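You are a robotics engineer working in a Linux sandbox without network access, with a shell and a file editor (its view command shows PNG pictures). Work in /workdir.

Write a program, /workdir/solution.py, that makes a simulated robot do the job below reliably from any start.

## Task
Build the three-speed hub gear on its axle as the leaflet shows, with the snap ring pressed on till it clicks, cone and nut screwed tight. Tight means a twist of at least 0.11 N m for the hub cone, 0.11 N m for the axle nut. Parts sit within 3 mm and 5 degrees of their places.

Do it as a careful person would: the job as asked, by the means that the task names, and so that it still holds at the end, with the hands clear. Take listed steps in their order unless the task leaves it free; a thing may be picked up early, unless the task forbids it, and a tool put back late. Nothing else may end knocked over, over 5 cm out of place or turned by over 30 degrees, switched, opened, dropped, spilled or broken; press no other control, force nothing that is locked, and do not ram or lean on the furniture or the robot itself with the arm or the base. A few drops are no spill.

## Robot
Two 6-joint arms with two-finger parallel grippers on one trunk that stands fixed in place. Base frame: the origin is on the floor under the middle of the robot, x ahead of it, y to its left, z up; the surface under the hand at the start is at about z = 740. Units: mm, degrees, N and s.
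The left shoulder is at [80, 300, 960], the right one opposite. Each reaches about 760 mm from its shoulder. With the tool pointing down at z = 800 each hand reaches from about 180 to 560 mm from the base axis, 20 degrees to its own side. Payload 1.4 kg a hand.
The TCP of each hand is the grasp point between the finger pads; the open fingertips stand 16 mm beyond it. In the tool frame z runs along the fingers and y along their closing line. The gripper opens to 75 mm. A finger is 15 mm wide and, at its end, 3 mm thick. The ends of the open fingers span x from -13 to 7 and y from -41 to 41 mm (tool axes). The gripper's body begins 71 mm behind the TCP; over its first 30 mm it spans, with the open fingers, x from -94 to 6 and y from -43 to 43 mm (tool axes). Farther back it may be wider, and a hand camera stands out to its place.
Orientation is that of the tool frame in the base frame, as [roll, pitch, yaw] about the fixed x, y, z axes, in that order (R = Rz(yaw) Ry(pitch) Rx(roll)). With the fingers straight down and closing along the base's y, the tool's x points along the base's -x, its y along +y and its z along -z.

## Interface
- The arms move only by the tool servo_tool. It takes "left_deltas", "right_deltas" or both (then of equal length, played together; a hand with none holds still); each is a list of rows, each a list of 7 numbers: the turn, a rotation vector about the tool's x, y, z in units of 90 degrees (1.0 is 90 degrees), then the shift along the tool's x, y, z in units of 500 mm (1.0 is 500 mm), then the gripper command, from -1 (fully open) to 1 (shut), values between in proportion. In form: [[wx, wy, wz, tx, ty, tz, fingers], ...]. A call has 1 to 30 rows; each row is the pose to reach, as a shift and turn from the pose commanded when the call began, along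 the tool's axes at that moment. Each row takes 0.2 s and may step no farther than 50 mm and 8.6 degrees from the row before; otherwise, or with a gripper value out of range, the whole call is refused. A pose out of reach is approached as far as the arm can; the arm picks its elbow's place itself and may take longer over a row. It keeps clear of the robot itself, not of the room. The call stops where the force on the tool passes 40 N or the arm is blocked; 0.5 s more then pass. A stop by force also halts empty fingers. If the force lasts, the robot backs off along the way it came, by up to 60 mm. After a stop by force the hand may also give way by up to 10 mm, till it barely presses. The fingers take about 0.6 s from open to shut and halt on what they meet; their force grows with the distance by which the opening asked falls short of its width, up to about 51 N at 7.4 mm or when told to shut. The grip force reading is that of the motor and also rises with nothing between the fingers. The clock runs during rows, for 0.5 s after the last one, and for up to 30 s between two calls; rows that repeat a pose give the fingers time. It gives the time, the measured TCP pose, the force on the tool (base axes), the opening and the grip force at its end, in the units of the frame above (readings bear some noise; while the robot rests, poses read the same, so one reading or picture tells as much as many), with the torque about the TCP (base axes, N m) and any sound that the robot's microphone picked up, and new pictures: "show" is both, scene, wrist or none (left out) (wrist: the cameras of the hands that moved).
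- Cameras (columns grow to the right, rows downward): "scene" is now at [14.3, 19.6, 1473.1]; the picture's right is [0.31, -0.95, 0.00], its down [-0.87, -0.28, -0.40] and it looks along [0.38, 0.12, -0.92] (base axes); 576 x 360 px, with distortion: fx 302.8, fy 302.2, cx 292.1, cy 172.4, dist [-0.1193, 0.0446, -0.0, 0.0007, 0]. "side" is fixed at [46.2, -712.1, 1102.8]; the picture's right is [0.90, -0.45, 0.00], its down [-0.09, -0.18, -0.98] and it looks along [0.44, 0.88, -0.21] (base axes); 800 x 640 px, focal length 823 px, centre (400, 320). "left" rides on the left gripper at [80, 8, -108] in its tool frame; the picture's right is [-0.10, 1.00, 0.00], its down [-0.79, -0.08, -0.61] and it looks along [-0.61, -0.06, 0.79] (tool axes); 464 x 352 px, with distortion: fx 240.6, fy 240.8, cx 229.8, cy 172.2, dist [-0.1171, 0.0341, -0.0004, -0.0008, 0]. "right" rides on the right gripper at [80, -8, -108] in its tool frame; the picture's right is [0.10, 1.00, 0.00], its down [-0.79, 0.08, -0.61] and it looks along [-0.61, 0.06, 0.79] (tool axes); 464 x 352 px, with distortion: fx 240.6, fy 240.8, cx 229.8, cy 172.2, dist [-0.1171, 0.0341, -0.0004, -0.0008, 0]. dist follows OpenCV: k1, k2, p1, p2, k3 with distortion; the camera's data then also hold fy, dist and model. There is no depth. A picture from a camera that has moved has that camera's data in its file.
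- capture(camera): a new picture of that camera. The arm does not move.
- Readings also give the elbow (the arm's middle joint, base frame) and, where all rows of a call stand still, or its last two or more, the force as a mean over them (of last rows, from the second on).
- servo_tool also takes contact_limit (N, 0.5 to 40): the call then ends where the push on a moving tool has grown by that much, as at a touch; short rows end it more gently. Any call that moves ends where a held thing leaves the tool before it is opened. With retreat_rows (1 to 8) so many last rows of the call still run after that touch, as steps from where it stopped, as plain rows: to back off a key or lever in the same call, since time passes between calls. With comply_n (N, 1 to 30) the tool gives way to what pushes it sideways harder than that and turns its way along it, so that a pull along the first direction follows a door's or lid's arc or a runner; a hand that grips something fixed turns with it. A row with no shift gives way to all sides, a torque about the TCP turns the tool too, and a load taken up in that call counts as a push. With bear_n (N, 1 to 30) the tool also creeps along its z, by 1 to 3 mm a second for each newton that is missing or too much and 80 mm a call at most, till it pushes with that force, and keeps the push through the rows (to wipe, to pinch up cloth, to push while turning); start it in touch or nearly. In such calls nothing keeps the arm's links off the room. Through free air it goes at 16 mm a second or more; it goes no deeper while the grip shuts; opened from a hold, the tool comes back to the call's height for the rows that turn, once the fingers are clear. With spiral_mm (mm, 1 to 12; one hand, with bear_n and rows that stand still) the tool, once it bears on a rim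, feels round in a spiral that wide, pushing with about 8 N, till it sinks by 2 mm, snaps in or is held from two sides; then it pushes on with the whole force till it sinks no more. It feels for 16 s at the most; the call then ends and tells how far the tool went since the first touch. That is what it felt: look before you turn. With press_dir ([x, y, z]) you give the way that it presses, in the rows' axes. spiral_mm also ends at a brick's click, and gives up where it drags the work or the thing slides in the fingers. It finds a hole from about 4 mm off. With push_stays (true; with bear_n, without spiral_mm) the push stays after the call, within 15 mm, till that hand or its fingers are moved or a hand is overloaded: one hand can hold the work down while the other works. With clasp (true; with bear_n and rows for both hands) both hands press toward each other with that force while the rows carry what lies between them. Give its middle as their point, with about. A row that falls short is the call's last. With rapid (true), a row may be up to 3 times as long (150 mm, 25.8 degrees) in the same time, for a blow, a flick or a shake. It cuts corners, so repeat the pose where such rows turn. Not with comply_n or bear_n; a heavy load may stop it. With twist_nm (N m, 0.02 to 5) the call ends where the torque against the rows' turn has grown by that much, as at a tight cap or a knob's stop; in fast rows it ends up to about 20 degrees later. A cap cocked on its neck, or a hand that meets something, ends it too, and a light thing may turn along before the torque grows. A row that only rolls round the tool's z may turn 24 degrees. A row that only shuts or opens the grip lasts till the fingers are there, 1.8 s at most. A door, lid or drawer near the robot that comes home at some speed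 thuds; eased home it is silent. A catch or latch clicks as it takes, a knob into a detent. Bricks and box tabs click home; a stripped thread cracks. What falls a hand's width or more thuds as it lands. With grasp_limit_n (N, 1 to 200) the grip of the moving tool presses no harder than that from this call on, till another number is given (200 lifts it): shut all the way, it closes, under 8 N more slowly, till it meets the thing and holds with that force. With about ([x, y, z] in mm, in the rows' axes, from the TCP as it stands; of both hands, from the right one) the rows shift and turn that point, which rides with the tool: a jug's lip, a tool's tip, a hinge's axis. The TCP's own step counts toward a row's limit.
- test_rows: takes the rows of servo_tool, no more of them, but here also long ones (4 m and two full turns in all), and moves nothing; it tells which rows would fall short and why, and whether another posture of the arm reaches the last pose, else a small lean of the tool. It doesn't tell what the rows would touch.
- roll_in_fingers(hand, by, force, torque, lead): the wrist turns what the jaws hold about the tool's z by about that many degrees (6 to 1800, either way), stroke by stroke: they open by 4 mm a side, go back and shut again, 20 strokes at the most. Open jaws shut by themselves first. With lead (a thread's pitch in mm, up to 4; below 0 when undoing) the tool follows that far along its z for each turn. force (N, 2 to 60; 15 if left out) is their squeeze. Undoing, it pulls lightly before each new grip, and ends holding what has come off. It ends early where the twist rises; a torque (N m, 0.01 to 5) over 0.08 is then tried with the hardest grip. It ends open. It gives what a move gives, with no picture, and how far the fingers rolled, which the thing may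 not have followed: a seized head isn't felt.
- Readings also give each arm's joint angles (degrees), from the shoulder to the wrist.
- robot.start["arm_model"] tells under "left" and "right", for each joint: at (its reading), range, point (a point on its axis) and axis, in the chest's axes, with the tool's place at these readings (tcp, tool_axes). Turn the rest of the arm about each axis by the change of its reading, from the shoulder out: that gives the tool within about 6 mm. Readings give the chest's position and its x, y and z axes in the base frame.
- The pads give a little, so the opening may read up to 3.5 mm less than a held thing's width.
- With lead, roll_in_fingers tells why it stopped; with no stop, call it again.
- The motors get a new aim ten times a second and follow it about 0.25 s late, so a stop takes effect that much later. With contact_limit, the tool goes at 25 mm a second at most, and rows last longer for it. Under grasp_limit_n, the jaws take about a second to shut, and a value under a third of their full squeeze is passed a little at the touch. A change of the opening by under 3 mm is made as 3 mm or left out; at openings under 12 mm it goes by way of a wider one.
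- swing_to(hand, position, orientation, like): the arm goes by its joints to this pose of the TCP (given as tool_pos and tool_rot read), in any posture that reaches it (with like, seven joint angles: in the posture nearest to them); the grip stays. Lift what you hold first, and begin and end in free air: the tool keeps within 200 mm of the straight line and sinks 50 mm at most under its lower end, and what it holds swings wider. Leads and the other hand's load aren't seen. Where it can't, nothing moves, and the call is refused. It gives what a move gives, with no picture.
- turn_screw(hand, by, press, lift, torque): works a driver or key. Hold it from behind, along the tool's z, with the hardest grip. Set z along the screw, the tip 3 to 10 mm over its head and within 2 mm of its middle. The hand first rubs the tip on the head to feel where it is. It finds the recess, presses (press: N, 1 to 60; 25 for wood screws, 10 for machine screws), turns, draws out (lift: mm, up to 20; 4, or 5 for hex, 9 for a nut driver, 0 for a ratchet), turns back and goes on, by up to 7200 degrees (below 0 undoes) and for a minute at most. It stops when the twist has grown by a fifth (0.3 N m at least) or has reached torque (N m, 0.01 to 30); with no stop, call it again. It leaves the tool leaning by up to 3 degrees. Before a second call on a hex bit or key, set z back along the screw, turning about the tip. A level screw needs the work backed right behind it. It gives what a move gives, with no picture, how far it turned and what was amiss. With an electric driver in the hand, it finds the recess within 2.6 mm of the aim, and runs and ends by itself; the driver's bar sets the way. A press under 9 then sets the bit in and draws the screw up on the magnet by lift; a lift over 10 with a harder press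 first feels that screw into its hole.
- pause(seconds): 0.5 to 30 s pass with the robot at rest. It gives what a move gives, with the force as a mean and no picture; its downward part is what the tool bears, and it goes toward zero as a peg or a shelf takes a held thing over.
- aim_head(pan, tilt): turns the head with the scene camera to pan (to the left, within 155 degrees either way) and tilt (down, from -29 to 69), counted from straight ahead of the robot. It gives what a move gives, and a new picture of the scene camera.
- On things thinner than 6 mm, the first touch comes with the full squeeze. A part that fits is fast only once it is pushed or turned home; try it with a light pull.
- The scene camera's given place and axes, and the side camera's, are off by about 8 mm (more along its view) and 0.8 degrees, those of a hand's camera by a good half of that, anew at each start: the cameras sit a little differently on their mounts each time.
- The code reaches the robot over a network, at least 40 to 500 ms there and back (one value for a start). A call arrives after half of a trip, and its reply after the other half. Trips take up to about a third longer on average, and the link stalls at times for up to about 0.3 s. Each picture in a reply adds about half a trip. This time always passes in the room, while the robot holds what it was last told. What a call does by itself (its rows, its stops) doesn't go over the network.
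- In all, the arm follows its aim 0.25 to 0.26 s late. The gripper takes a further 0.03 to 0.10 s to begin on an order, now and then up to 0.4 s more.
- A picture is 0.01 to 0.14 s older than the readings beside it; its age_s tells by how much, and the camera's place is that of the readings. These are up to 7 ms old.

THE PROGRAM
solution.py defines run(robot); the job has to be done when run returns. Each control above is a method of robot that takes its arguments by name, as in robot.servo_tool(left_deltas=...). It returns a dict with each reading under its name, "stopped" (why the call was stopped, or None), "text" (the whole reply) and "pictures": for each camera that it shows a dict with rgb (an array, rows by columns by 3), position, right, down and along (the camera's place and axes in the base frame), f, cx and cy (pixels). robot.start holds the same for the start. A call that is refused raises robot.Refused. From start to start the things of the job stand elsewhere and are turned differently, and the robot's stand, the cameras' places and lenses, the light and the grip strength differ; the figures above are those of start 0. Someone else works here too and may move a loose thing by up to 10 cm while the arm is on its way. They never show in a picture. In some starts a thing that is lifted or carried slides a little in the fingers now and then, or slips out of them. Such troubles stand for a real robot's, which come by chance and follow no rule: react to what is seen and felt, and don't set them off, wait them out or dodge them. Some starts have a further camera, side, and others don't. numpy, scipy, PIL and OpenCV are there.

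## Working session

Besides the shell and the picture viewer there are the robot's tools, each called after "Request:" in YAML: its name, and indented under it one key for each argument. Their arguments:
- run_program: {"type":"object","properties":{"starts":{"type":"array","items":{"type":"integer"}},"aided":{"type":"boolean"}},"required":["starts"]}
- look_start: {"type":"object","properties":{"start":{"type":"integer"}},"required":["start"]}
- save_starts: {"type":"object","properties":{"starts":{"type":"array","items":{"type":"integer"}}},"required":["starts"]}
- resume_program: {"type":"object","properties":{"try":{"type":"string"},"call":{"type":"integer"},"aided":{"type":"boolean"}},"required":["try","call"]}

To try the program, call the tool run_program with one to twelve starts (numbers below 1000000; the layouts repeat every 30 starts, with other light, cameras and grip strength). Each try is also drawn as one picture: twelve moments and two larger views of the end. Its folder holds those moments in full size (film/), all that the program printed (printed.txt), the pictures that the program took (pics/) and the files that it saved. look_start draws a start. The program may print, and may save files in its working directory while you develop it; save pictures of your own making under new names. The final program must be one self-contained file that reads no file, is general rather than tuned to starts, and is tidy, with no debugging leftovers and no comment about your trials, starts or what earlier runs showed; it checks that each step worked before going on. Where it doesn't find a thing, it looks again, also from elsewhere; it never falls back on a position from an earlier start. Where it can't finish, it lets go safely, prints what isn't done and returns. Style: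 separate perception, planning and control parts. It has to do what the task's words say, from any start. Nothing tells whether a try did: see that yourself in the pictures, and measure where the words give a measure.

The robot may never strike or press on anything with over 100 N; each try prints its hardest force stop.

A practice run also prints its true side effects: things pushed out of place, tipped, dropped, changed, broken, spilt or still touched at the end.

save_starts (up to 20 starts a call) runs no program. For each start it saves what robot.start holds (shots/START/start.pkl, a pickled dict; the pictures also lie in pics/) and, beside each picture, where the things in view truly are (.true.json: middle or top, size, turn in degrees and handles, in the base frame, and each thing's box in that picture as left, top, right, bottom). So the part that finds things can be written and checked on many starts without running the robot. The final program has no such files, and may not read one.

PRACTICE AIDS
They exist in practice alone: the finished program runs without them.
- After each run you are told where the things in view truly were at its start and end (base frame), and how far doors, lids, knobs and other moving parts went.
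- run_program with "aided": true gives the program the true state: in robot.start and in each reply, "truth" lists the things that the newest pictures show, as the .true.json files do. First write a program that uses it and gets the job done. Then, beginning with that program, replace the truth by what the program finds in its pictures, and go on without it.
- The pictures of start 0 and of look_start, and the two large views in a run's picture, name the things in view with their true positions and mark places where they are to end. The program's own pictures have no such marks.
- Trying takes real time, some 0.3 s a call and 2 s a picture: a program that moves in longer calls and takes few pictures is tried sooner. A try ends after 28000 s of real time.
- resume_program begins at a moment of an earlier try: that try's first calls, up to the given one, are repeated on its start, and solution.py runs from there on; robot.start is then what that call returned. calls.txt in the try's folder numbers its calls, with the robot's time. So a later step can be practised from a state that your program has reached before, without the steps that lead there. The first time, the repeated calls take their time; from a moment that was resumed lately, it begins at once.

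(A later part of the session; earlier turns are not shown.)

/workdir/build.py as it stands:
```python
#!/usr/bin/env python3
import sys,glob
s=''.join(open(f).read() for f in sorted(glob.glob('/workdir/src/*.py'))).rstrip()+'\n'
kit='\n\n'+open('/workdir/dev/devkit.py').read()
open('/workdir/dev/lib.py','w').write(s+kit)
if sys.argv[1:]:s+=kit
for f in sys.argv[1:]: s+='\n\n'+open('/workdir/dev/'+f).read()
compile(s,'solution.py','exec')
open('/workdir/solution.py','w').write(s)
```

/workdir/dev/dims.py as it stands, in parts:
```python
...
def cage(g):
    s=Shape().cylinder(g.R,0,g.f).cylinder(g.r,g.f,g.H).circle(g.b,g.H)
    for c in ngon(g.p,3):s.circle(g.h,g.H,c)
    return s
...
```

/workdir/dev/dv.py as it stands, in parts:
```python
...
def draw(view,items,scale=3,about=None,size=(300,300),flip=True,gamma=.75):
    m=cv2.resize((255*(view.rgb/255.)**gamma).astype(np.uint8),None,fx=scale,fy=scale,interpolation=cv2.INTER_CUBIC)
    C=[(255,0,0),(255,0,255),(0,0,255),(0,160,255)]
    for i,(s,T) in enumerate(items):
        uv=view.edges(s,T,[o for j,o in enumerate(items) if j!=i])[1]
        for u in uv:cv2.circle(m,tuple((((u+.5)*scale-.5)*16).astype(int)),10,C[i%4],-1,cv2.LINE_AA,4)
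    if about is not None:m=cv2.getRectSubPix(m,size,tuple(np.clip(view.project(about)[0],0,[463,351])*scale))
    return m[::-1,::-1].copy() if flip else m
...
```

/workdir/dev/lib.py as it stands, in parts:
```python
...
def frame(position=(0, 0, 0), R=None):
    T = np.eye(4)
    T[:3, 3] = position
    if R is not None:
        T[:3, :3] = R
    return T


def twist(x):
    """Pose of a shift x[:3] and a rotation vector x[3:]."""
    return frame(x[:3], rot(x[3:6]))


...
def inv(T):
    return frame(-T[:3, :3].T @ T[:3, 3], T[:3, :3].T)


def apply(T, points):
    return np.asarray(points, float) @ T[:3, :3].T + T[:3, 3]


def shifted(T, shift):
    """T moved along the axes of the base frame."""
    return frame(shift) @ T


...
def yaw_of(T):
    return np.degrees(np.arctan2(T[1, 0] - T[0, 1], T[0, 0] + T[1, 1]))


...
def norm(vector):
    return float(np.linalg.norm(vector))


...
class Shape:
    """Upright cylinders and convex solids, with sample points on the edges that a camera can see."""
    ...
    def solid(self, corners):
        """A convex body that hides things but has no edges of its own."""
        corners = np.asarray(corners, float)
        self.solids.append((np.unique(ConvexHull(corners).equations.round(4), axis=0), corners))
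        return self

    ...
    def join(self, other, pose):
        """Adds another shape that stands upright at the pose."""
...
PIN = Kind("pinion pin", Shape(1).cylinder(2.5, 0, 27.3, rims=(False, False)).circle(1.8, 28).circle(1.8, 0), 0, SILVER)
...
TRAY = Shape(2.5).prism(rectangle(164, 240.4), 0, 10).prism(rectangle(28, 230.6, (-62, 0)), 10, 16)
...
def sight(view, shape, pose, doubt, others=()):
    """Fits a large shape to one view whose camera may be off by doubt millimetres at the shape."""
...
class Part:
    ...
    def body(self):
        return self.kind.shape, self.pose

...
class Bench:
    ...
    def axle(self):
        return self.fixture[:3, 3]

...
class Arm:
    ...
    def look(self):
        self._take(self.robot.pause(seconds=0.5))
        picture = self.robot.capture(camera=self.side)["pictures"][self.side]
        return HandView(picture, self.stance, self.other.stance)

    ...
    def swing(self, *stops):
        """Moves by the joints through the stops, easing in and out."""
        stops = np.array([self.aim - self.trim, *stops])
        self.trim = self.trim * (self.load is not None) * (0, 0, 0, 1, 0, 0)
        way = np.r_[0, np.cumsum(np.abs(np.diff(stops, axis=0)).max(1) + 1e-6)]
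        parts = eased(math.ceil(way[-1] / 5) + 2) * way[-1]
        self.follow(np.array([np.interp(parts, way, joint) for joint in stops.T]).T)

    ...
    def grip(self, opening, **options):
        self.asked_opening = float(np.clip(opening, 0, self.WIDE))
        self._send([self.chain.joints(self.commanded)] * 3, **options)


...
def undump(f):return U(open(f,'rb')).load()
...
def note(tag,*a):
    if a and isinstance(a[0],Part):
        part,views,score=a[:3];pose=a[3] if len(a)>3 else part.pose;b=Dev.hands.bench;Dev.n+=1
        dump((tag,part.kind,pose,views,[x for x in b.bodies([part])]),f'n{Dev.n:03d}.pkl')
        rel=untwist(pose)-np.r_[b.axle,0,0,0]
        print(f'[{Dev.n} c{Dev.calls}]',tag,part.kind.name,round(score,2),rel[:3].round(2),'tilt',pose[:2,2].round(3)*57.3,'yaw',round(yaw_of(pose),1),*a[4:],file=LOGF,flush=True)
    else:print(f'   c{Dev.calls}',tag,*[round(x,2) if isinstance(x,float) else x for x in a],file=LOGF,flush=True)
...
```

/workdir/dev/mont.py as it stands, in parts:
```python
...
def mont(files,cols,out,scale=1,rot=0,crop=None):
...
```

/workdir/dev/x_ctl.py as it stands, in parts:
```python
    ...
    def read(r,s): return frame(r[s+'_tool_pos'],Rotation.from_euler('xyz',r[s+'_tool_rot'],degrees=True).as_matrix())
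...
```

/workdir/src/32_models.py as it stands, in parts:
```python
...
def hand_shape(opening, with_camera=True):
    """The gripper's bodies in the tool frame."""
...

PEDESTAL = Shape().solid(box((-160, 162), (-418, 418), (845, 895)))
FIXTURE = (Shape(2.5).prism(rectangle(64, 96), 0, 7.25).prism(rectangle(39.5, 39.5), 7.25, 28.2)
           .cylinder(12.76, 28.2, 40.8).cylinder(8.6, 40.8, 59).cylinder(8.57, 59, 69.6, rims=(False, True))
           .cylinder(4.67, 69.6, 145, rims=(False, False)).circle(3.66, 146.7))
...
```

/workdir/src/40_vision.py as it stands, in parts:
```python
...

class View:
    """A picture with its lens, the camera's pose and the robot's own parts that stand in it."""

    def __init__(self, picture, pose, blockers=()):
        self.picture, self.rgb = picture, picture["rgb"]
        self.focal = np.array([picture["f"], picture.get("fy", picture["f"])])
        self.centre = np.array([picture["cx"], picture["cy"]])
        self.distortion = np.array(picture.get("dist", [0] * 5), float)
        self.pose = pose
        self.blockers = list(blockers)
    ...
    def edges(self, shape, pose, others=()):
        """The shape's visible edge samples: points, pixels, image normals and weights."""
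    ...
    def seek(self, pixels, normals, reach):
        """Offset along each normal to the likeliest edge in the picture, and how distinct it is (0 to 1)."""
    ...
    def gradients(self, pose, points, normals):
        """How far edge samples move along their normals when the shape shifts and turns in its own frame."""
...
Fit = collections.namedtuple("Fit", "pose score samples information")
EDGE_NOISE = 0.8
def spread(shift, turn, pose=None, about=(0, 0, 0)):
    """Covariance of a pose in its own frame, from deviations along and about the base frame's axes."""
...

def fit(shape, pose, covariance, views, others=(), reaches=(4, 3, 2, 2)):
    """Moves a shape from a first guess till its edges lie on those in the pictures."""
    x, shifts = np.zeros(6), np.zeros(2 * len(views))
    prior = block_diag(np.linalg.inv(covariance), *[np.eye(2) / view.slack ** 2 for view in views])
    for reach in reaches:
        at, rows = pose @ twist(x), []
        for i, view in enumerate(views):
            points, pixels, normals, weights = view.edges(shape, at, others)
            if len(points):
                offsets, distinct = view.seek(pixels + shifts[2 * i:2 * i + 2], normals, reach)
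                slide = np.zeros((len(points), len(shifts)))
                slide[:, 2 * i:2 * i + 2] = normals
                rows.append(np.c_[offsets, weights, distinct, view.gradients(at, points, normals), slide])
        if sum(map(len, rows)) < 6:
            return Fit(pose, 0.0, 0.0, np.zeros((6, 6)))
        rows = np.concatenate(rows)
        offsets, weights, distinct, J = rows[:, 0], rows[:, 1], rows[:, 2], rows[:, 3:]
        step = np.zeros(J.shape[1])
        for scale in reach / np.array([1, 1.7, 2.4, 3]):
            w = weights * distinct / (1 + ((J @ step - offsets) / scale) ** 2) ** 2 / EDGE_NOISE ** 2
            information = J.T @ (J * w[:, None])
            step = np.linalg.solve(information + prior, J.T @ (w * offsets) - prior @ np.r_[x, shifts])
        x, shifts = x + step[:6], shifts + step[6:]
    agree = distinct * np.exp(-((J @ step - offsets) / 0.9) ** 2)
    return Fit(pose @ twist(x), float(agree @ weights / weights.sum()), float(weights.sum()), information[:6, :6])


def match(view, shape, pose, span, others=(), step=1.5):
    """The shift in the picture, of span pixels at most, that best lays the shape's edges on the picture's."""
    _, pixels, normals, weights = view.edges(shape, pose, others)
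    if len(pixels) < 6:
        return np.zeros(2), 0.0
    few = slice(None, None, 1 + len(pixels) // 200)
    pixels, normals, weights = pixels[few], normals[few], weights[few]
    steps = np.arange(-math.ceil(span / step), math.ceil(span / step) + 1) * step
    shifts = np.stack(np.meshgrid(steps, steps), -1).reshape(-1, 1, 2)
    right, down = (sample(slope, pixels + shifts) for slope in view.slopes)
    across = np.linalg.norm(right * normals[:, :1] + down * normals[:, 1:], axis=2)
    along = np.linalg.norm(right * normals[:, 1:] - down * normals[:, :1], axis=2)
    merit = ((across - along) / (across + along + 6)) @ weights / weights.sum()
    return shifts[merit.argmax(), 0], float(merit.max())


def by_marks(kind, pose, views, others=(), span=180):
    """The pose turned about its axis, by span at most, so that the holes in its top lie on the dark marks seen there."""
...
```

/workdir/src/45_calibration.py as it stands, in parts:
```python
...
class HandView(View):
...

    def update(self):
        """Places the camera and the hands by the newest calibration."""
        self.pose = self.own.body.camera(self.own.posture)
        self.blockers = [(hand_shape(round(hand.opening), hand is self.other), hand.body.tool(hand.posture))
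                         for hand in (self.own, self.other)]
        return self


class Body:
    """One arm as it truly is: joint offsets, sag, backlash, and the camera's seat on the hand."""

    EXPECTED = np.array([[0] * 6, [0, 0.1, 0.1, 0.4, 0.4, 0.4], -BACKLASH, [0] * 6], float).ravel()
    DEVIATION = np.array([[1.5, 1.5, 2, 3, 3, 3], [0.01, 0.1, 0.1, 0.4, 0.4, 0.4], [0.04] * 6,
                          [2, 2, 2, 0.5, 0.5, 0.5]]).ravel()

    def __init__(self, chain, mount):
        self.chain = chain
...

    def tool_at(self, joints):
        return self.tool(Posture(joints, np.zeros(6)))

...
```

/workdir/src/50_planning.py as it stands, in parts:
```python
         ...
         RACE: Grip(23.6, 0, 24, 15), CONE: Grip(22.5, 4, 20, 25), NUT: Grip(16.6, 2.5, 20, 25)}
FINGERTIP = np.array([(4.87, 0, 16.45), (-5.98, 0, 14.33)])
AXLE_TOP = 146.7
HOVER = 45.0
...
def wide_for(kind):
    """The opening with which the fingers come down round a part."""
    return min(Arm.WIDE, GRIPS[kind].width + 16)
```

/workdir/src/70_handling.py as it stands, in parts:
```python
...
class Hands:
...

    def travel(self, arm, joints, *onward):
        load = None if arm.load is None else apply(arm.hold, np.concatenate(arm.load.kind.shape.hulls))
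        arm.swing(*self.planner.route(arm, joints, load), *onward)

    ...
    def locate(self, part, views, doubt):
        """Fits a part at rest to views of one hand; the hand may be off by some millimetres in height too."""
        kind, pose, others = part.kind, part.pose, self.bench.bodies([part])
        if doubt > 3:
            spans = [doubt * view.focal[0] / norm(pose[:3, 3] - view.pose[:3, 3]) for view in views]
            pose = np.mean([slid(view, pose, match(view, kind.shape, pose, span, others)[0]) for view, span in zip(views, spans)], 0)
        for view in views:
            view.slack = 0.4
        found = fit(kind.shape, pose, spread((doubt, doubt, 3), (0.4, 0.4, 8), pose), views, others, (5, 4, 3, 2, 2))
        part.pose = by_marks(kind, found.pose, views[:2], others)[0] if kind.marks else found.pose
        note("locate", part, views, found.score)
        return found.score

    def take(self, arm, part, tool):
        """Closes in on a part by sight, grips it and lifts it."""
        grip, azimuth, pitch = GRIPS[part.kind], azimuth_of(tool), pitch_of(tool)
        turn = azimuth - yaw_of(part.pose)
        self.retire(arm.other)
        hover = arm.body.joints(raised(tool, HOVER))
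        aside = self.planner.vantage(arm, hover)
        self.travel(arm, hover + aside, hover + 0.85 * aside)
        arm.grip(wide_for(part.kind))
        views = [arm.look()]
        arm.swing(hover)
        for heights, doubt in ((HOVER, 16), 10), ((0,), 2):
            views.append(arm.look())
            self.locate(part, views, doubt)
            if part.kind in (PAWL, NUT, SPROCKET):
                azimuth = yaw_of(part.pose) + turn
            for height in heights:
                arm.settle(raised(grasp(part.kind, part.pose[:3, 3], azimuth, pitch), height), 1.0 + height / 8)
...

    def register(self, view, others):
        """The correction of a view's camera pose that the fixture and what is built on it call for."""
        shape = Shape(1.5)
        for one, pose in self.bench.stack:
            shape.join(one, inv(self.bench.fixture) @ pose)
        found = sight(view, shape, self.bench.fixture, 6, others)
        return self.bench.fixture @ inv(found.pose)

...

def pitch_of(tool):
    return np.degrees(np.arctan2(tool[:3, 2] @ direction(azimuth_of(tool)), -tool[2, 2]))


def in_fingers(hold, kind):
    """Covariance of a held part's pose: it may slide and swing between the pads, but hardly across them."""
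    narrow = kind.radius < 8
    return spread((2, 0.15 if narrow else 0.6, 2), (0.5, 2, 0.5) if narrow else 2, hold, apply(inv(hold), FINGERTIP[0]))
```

View /workdir/pics/a.png

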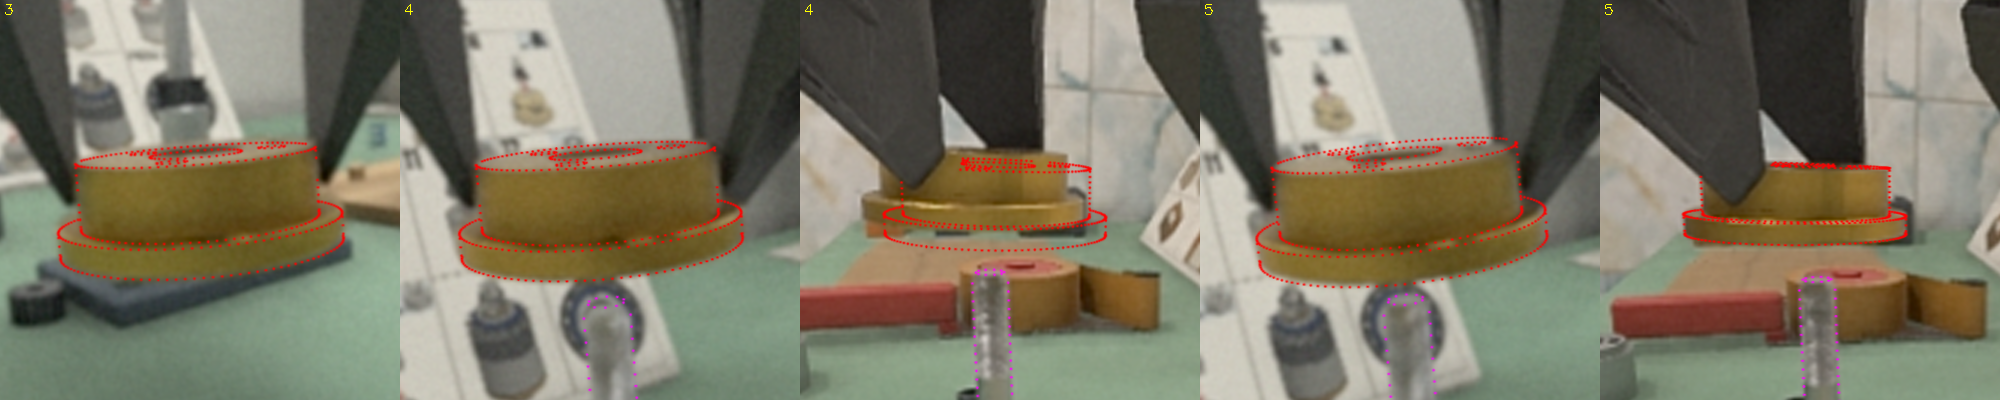

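```bash
cd /workdir; python3 - <<'E'
p='src/40_vision.py';s=open(p).read()
a=s.index("def fit(");b=s.index("def match(")
s=s[:a]+'''def solve_edges(rows, prior, state, reach):
    """The step that best closes the offsets of edge samples, its information, and how well each sample then agrees."""
    offsets, weights, distinct, J = rows[:, 0], rows[:, 1], rows[:, 2], rows[:, 3:]
    step = np.zeros(J.shape[1])
    for scale in reach / np.array([1, 1.7, 2.4, 3]):
        w = weights * distinct / (1 + ((J @ step - offsets) / scale) ** 2) ** 2 / EDGE_NOISE ** 2
        information = J.T @ (J * w[:, None])
        step = np.linalg.solve(information + prior, J.T @ (w * offsets) - prior @ state)
    return step, information, distinct * np.exp(-((J @ step - offsets) / 0.9) ** 2)


def fit(shape, pose, covariance, views, others=(), reaches=(4, 3, 2, 2)):
    """Moves a shape from a first guess till its edges lie on those in the pictures."""
    x = np.zeros(6 + 2 * len(views))
    prior = block_diag(np.linalg.inv(covariance), *[np.eye(2) / view.slack ** 2 for view in views])
    for reach in reaches:
        at, rows = pose @ twist(x), []
        for view, shift in zip(views, np.arange(len(x))[6:].reshape(-1, 2)):
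            points, pixels, normals, weights = view.edges(shape, at, others)
            if len(points):
                offsets, distinct = view.seek(pixels + x[shift], normals, reach)
                J = np.zeros((len(points), len(x)))
                J[:, :6], J[:, shift] = view.gradients(at, points, normals), normals
                rows.append(np.c_[offsets, weights, distinct, J])
        if sum(map(len, rows)) < 6:
            return Fit(pose, 0.0, 0.0, np.zeros((6, 6)))
        rows = np.concatenate(rows)
        step, information, agree = solve_edges(rows, prior, x, reach)
        x += step
    return Fit(pose @ twist(x), float(agree @ rows[:, 1] / rows[:, 1].sum()), float(rows[:, 1].sum()), information[:6, :6])


class Freedom:
    """An unknown small motion, with its covariance in a given frame."""

    def __init__(self, pose, covariance):
        self.pose, self.covariance, self.x = pose, covariance, np.zeros(6)

    @property
    def motion(self):
        return self.pose @ twist(self.x) @ inv(self.pose)

    def effect(self, pose):
        """How a pose that rides along moves, in its own frame, with this motion."""
        T = inv(pose) @ self.pose
        R = T[:3, :3]
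        return np.block([[R, np.radians(np.cross(T[:3, 3], R.T).T)], [np.zeros((3, 3)), R]])


class Rider:
    """A shape whose pose depends on unknown motions."""

    def __init__(self, shape, pose, *freedoms):
        self.shape, self.start, self.freedoms = shape, pose, freedoms
        self.score = self.samples = 0.0

    @property
    def pose(self):
        return functools.reduce(np.matmul, [freedom.motion for freedom in self.freedoms] + [self.start])


def adjust(views, errors, riders, reaches=(5, 4, 3, 2, 2)):
    """Fits the errors of the hands (by body) and the riders' freedoms together to the hands' views."""
    freedoms = list(dict.fromkeys([*errors.values(), *(one for rider in riders for one in rider.freedoms)]))
    prior = block_diag(*[np.linalg.inv(freedom.covariance) for freedom in freedoms])
    for reach in reaches:
        rows, owners = [], []
        for view, (i, rider) in itertools.product([view.update(errors) for view in views], enumerate(riders)):
            others = [(other.shape, other.pose) for other in riders if other is not rider]
            points, pixels, normals, weights = view.edges(rider.shape, rider.pose, others)
            if len(points):
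                offsets, distinct = view.seek(pixels, normals, reach)
                effects = [((one in rider.freedoms) - (one is errors[view.own.body])) * one.effect(rider.pose) for one in freedoms]
                rows.append(np.c_[offsets, weights, distinct, view.gradients(rider.pose, points, normals) @ np.hstack(effects)])
                owners += [i] * len(points)
        if not rows:
            return
        rows = np.concatenate(rows)
        step, _, agree = solve_edges(rows, prior, np.concatenate([freedom.x for freedom in freedoms]), reach)
        for freedom, change in zip(freedoms, step.reshape(-1, 6)):
            freedom.x = freedom.x + change
    for i, rider in enumerate(riders):
        weights = rows[:, 1] * np.equal(owners, i)
        rider.samples, rider.score = weights.sum(), agree @ weights / (weights.sum() + 1e-6)
    for view in views:
        view.update(errors)


'''+s[b:]
s=s.replace("class View:\n",'class View:\n',1)
open(p,'w').write(s)
p='src/45_calibration.py';s=open(p).read()
a=s.index("    def update(self)");b=s.index("class Body")
s=s[:a]+'''    def update(self, errors=None):
        """Places the camera and the hands by the newest calibration, and by the errors found beyond it."""
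        hands = self.own, self.other
        tools = [(errors[hand.body].motion if errors else np.eye(4)) @ hand.body.tool(hand.posture) for hand in hands]
        self.pose = tools[0] @ self.own.body.mount
        self.blockers = [(hand_shape(round(hand.opening), hand is self.other), tool) for hand, tool in zip(hands, tools)]
        return self


'''+s[b:]
open(p,'w').write(s)
E
cat > src/49_gauging.py <<'E'
# ---------------------------------------------------------------------------
# Perception: gauging parts at the axle with both hands' cameras
# ---------------------------------------------------------------------------

def in_fingers(hold, kind):
    """Covariance of a held part's pose: it may slide and swing between the pads, but hardly across them."""
    narrow = kind.radius < 8
    return spread((2, 0.2 if narrow else 0.6, 2), (0.5, 2, 0.5) if narrow else 2, hold, apply(inv(hold), FINGERTIP[0]))


def joined(bodies, origin):
    """One shape, in the frame origin, of upright bodies."""
    return functools.reduce(lambda shape, body: shape.join(body[0], inv(origin) @ body[1]), bodies, Shape(1.5))


class Gauge:
    """What a view by the working hand and one by the watching hand show of the stack on the axle."""

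    def __init__(self, bench, views, focus, free=()):
        """The free parts of the stack are measured anew; the hands' errors are taken about the focus."""
        self.views, self.hand = views, views[0].own
        self.errors = {hand.body: Freedom(frame(focus), spread(1.5, 0.35)) for hand in (views[0].own, views[0].other)}
        fixed = [(FIXTURE, bench.fixture)] + [part.body for part in bench.built if part not in free]
        self.riders = {None: Rider(joined(fixed, bench.fixture), bench.fixture)}
        for part in free:
            self.riders[part] = Rider(*part.body, Freedom(part.pose, spread(0.7, (1, 1, 4))))

    @property
    def tool(self):
        return self.errors[self.hand.body].motion @ self.hand.body.tool(self.hand.posture)

    def add_held(self, part, hold, doubt):
        """Takes in the part in the working hand, which may be off by doubt along the line of its own camera's sight."""
        at = self.tool @ hold
        if doubt:
            adjust(self.views, self.errors, [*self.riders.values(), Rider(Shape().solid(np.concatenate(part.kind.shape.hulls)), at)])
            at, others = self.tool @ hold, [(rider.shape, rider.pose) for rider in self.riders.values()]
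            sight_line = at[:3, 3] - self.views[0].pose[:3, 3]
            shifts = np.outer(np.arange(-doubt, doubt + 0.1, 0.7), sight_line / norm(sight_line))
            at = shifted(at, max(shifts, key=lambda shift: match(self.views[1], part.kind.shape, shifted(at, shift), 0, others)[1]
                                 - 0.01 * norm(shift)))
        error = self.errors[self.hand.body]
        start = inv(error.motion) @ at
        self.riders[part] = Rider(part.kind.shape, start, error, Freedom(start, in_fingers(inv(self.tool) @ at, part.kind)))

    def solve(self):
        adjust(self.views, self.errors, list(self.riders.values()))
        for part, rider in self.riders.items():
            if part is not None:
                others = [(other.shape, other.pose) for other in self.riders.values() if other is not rider]
                part.pose = by_marks(part.kind, rider.pose, self.views, others)[0] if part.kind.marks else rider.pose
        return self


E
python3 - <<'E'
p='/workdir/src/70_handling.py';s=open(p).read()
a=s.index("    def register(");b=s.index("def pitch_of")
s=s[:a]+'''    def gauge(self, arm, free=(), doubt=0):
        """Measures the held part and the free parts of the stack; gives the hold with the hand's own error in it."""
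        part, views = arm.load, [arm.look(), arm.other.look()]
        gauge = Gauge(self.bench, views, apply(arm.tool, FINGERTIP[0]), free)
        if part is not None:
            gauge.add_held(part, arm.hold, doubt)
        gauge.solve()
        for one, rider in gauge.riders.items():
            if one is not None:
                note("gauge", one, views, rider.score, one.pose, *([gauge.errors[arm.body].x, gauge.errors[arm.other.body].x] if one is part else []))
        if part is not None:
            arm.hold = inv(gauge.tool) @ part.pose
            return inv(arm.tool) @ part.pose


'''+s[b:]
s=s[:s.index("def in_fingers")]
s=s.replace('''        self.travel(arm, hover + aside, hover + 0.85 * aside)
        arm.grip(wide_for(part.kind))
''','''        self.travel(arm, hover + aside)
        arm.grip(wide_for(part.kind))
        arm.swing(hover + 0.85 * aside)
''').replace("joints, *onward):","joints):").replace(", *onward)",")").replace("spread((doubt, doubt, 3)","spread((doubt, doubt, 1.5)")
s=s.replace('''        if doubt > 3:
''','''        if part in self.bench.on_tray:
            self.register_on_tray(views, part)
        if doubt > 3:
''')
s=s.replace('''    def take(''','''    def register_on_tray(self, views, part):
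        """Corrects the views by the tray; the last one keeps its place, and the tray moves to suit it."""
        shape, tray = joined([(TRAY, self.bench.tray)] + [one.body for one in self.bench.on_tray], self.bench.tray), self.bench.tray
        seen = [sight(view.update(), shape, tray, 3).pose for view in views]
        for view, pose in zip(views, seen):
            view.pose = seen[-1] @ inv(pose) @ view.pose

    def take(''')
open(p,'w').write(s)
p='/workdir/src/50_planning.py';s=open(p).read()
line='FINGERTIP = np.array([(4.87, 0, 16.45), (-5.98, 0, 14.33)])\n'
open(p,'w').write(s.replace(line,''))
p='/workdir/src/32_models.py';s=open(p).read()
open(p,'w').write(s.replace('PEDESTAL = ',line+'PEDESTAL = '))
E
./build.py; cd dev; cat > /tmp/a.py <<'E'
import sys;sys.path.insert(0,'/workdir/dev')
from dv import *
n,h=undump('../runs/023_start0/cp_pinover.pkl');b=h.bench;ims=[];cage=b.built[0]
for n in(4,5,6,12,14,16,18):
    tag,kind,pose,views,bodies=undump(f'../runs/023_start0/n{n:03d}.pkl');hand=views[0].own;tool=hand.body.tool(hand.posture)
    hold=frame((17.6,0,30.5),inv(tool)[:3,:3]@pose[:3,:3]) if kind is PIN else frame((14,0,23),inv(tool)[:3,:3]@pose[:3,:3])
    b.built=[cage] if kind is PIN else []
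    t=time.time();part=Part(kind,pose);g=Gauge(b,views,apply(tool,FINGERTIP[0]),b.built);g.add_held(part,hold,7);g.solve()
    print(n,round(time.time()-t,2),part.pose[:3,3]-b.axle,(inv(g.tool)@part.pose)[:3,3],[e.x for e in g.errors.values()],[round(r.score,2) for r in g.riders.values()],cage.pose[:3,3]-b.axle,yaw_of(cage.pose))
    if n in(4,5,12,16):ims+=[draw(v,[(r.shape,r.pose) for r in g.riders.values()][::-1],4,part.middle,(400,400)) for v in views]
mont(ims,4,'../pics/a.png')
E
rm -f ../pics/a.png; python3 /tmp/a.py
```

```text
4 0.15 [ -2.77   1.67 162.09] [10.94 -0.51 24.43] [array([ 0.15,  0.4 ,  0.63, -0.19, -0.23,  0.01]), array([-2.35,  1.26, -2.32, -0.04, -0.04,  0.4 ])] [np.float64(0.72), np.float64(0.62)] [-0.02 -0.22 42.36] 11.267497020546065
5 0.14 [ -3.98   2.47 159.39] [10.66 -0.39 24.75] [array([ 0.12, -0.52,  1.21, -0.25, -0.23,  0.01]), array([-2.31,  1.42, -2.51,  0.04, -0.04,  0.41])] [np.float64(0.71), np.float64(0.62)] [-0.02 -0.22 42.36] 11.267497020546065
6 0.15 [ 1.3   1.06 74.56] [11.16 -0.1  24.07] [array([ 0.35,  0.26, -0.27, -0.  , -0.27, -0.16]), array([-1.77,  1.14, -1.91, -0.25,  0.  ,  0.4 ])] [np.float64(0.63), np.float64(0.64)] [-0.02 -0.22 42.36] 11.267497020546065
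12 0.19 [-7.65  6.84 91.03] [14.17 -0.71 35.68] [array([-0.09, -0.97,  0.41,  0.04, -0.2 , -0.22]), array([-0.04, -0.28, -1.62, -0.42, -0.31,  0.25])] [np.float64(0.65), np.float64(0.76), np.float64(0.72)] [-0.14 -0.09 41.44] 11.292303897684915
14 0.18 [-6.93  8.05 72.78] [14.03 -0.24 35.64] [array([-0.03, -0.75,  0.36,  0.12, -0.26, -0.14]), array([-0.08, -0.43, -2.16, -0.38, -0.32,  0.2 ])] [np.float64(0.64), np.float64(0.75), np.float64(0.58)] [-0.08 -0.13 41.4 ] 11.43135368555645
16 0.18 [-6.51  8.76 61.72] [15.43  0.16 36.4 ] [array([ 0.28, -0.16, -0.1 ,  0.23, -0.22, -0.16]), array([-0.21, -0.37, -1.93, -0.43, -0.28,  0.26])] [np.float64(0.65), np.float64(0.76), np.float64(0.62)] [-0.11 -0.13 41.47] 11.371361093650691
18 0.18 [-7.65  7.38 63.99] [14.32  0.12 35.3 ] [array([-0.16, -0.56, -0.04,  0.24, -0.15, -0.29]), array([-0.35, -0.17, -2.06, -0.41, -0.27,  0.23])] [np.float64(0.64), np.float64(0.74), np.float64(0.72)] [-0.08 -0.11 41.44] 11.170059069592003
```

View /workdir/pics/a.png

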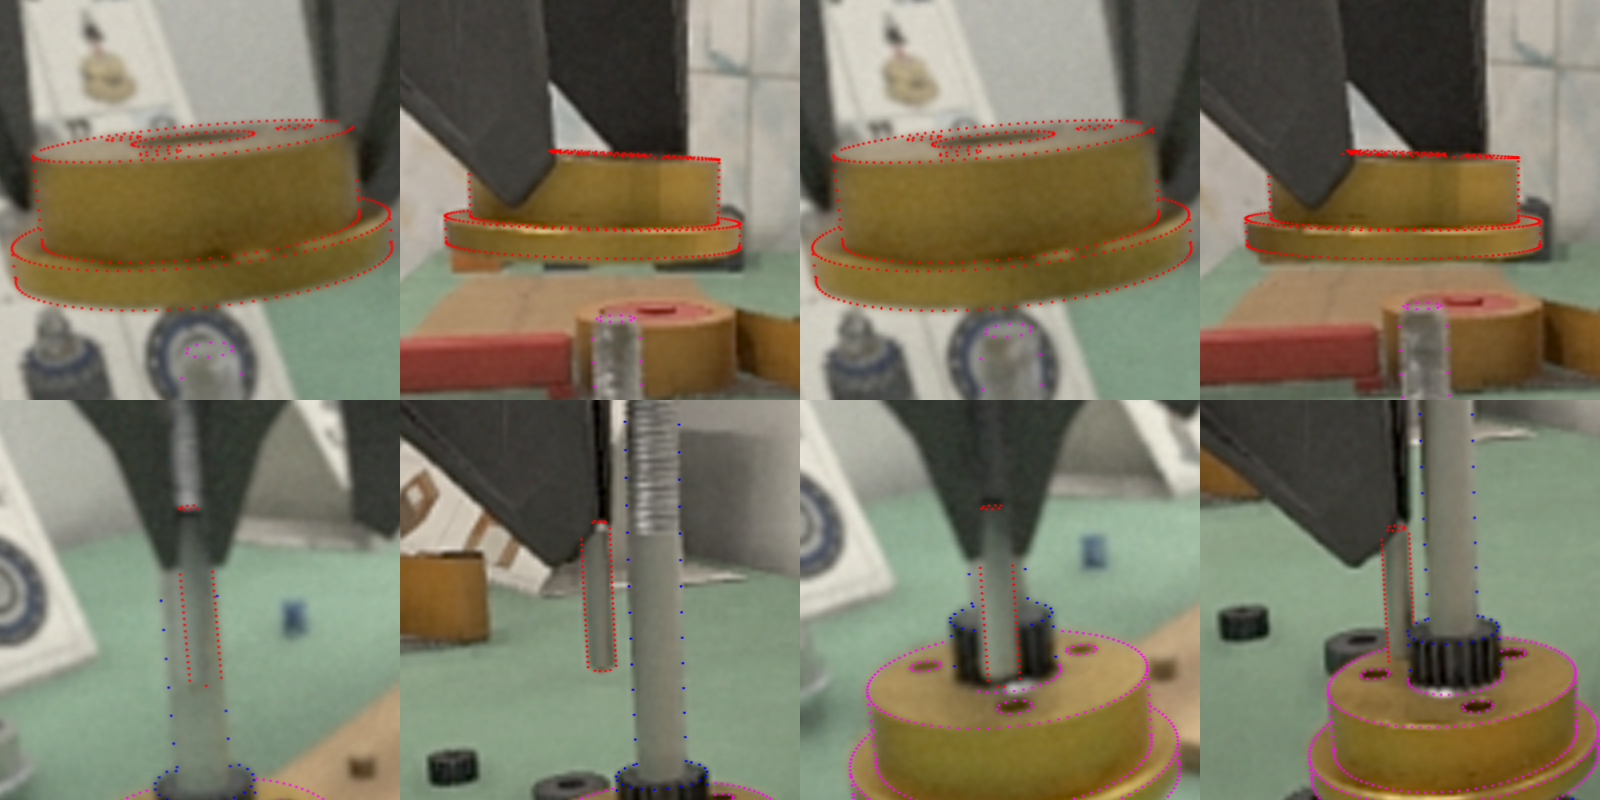

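```bash
cd /workdir && ls && wc -l src/* dev/*.py && cat build.py
```

```text
build.py
dev
pics
runs
shots
show0.py
show1.py
solution.py
src
start0
    13 src/00_head.py
   114 src/10_geometry.py
    83 src/20_kinematics.py
   116 src/30_shapes.py
    50 src/32_models.py
    87 src/34_parts.py
   262 src/40_vision.py
    46 src/42_colour.py
   126 src/45_calibration.py
   119 src/47_finding.py
   190 src/48_survey.py
    54 src/49_gauging.py
   190 src/50_planning.py
   158 src/60_arm.py
   119 src/70_handling.py
    40 dev/base.py
    46 dev/devkit.py
    19 dev/dimfit.py
    56 dev/dims.py
    67 dev/dv.py
    51 dev/fing.py
    17 dev/fx.py
    14 dev/fxall.py
    31 dev/geo1.py
    22 dev/geo2.py
    27 dev/kerr.py
    56 dev/kerr2.py
    29 dev/kin.py
  1773 dev/lib.py
    11 dev/mont.py
    15 dev/plot.py
    10 dev/sn.py
    10 dev/steps.py
    14 dev/stiff.py
    23 dev/t1.py
     8 dev/t2.py
    34 dev/tray.py
    33 dev/truecam.py
   126 dev/vis.py
    26 dev/x1.py
    10 dev/x2.py
    20 dev/x3.py
    13 dev/x4.py
    16 dev/x5.py
     9 dev/x6.py
    39 dev/x_ctl.py
    14 dev/x_sweep.py
  4406 total
#!/usr/bin/env python3
import sys,glob
s=''.join(open(f).read() for f in sorted(glob.glob('/workdir/src/*.py'))).rstrip()+'\n'
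kit='\n\n'+open('/workdir/dev/devkit.py').read()
open('/workdir/dev/lib.py','w').write(s+kit)
if sys.argv[1:]:s+=kit
for f in sys.argv[1:]: s+='\n\n'+open('/workdir/dev/'+f).read()
compile(s,'solution.py','exec')
open('/workdir/solution.py','w').write(s)
```

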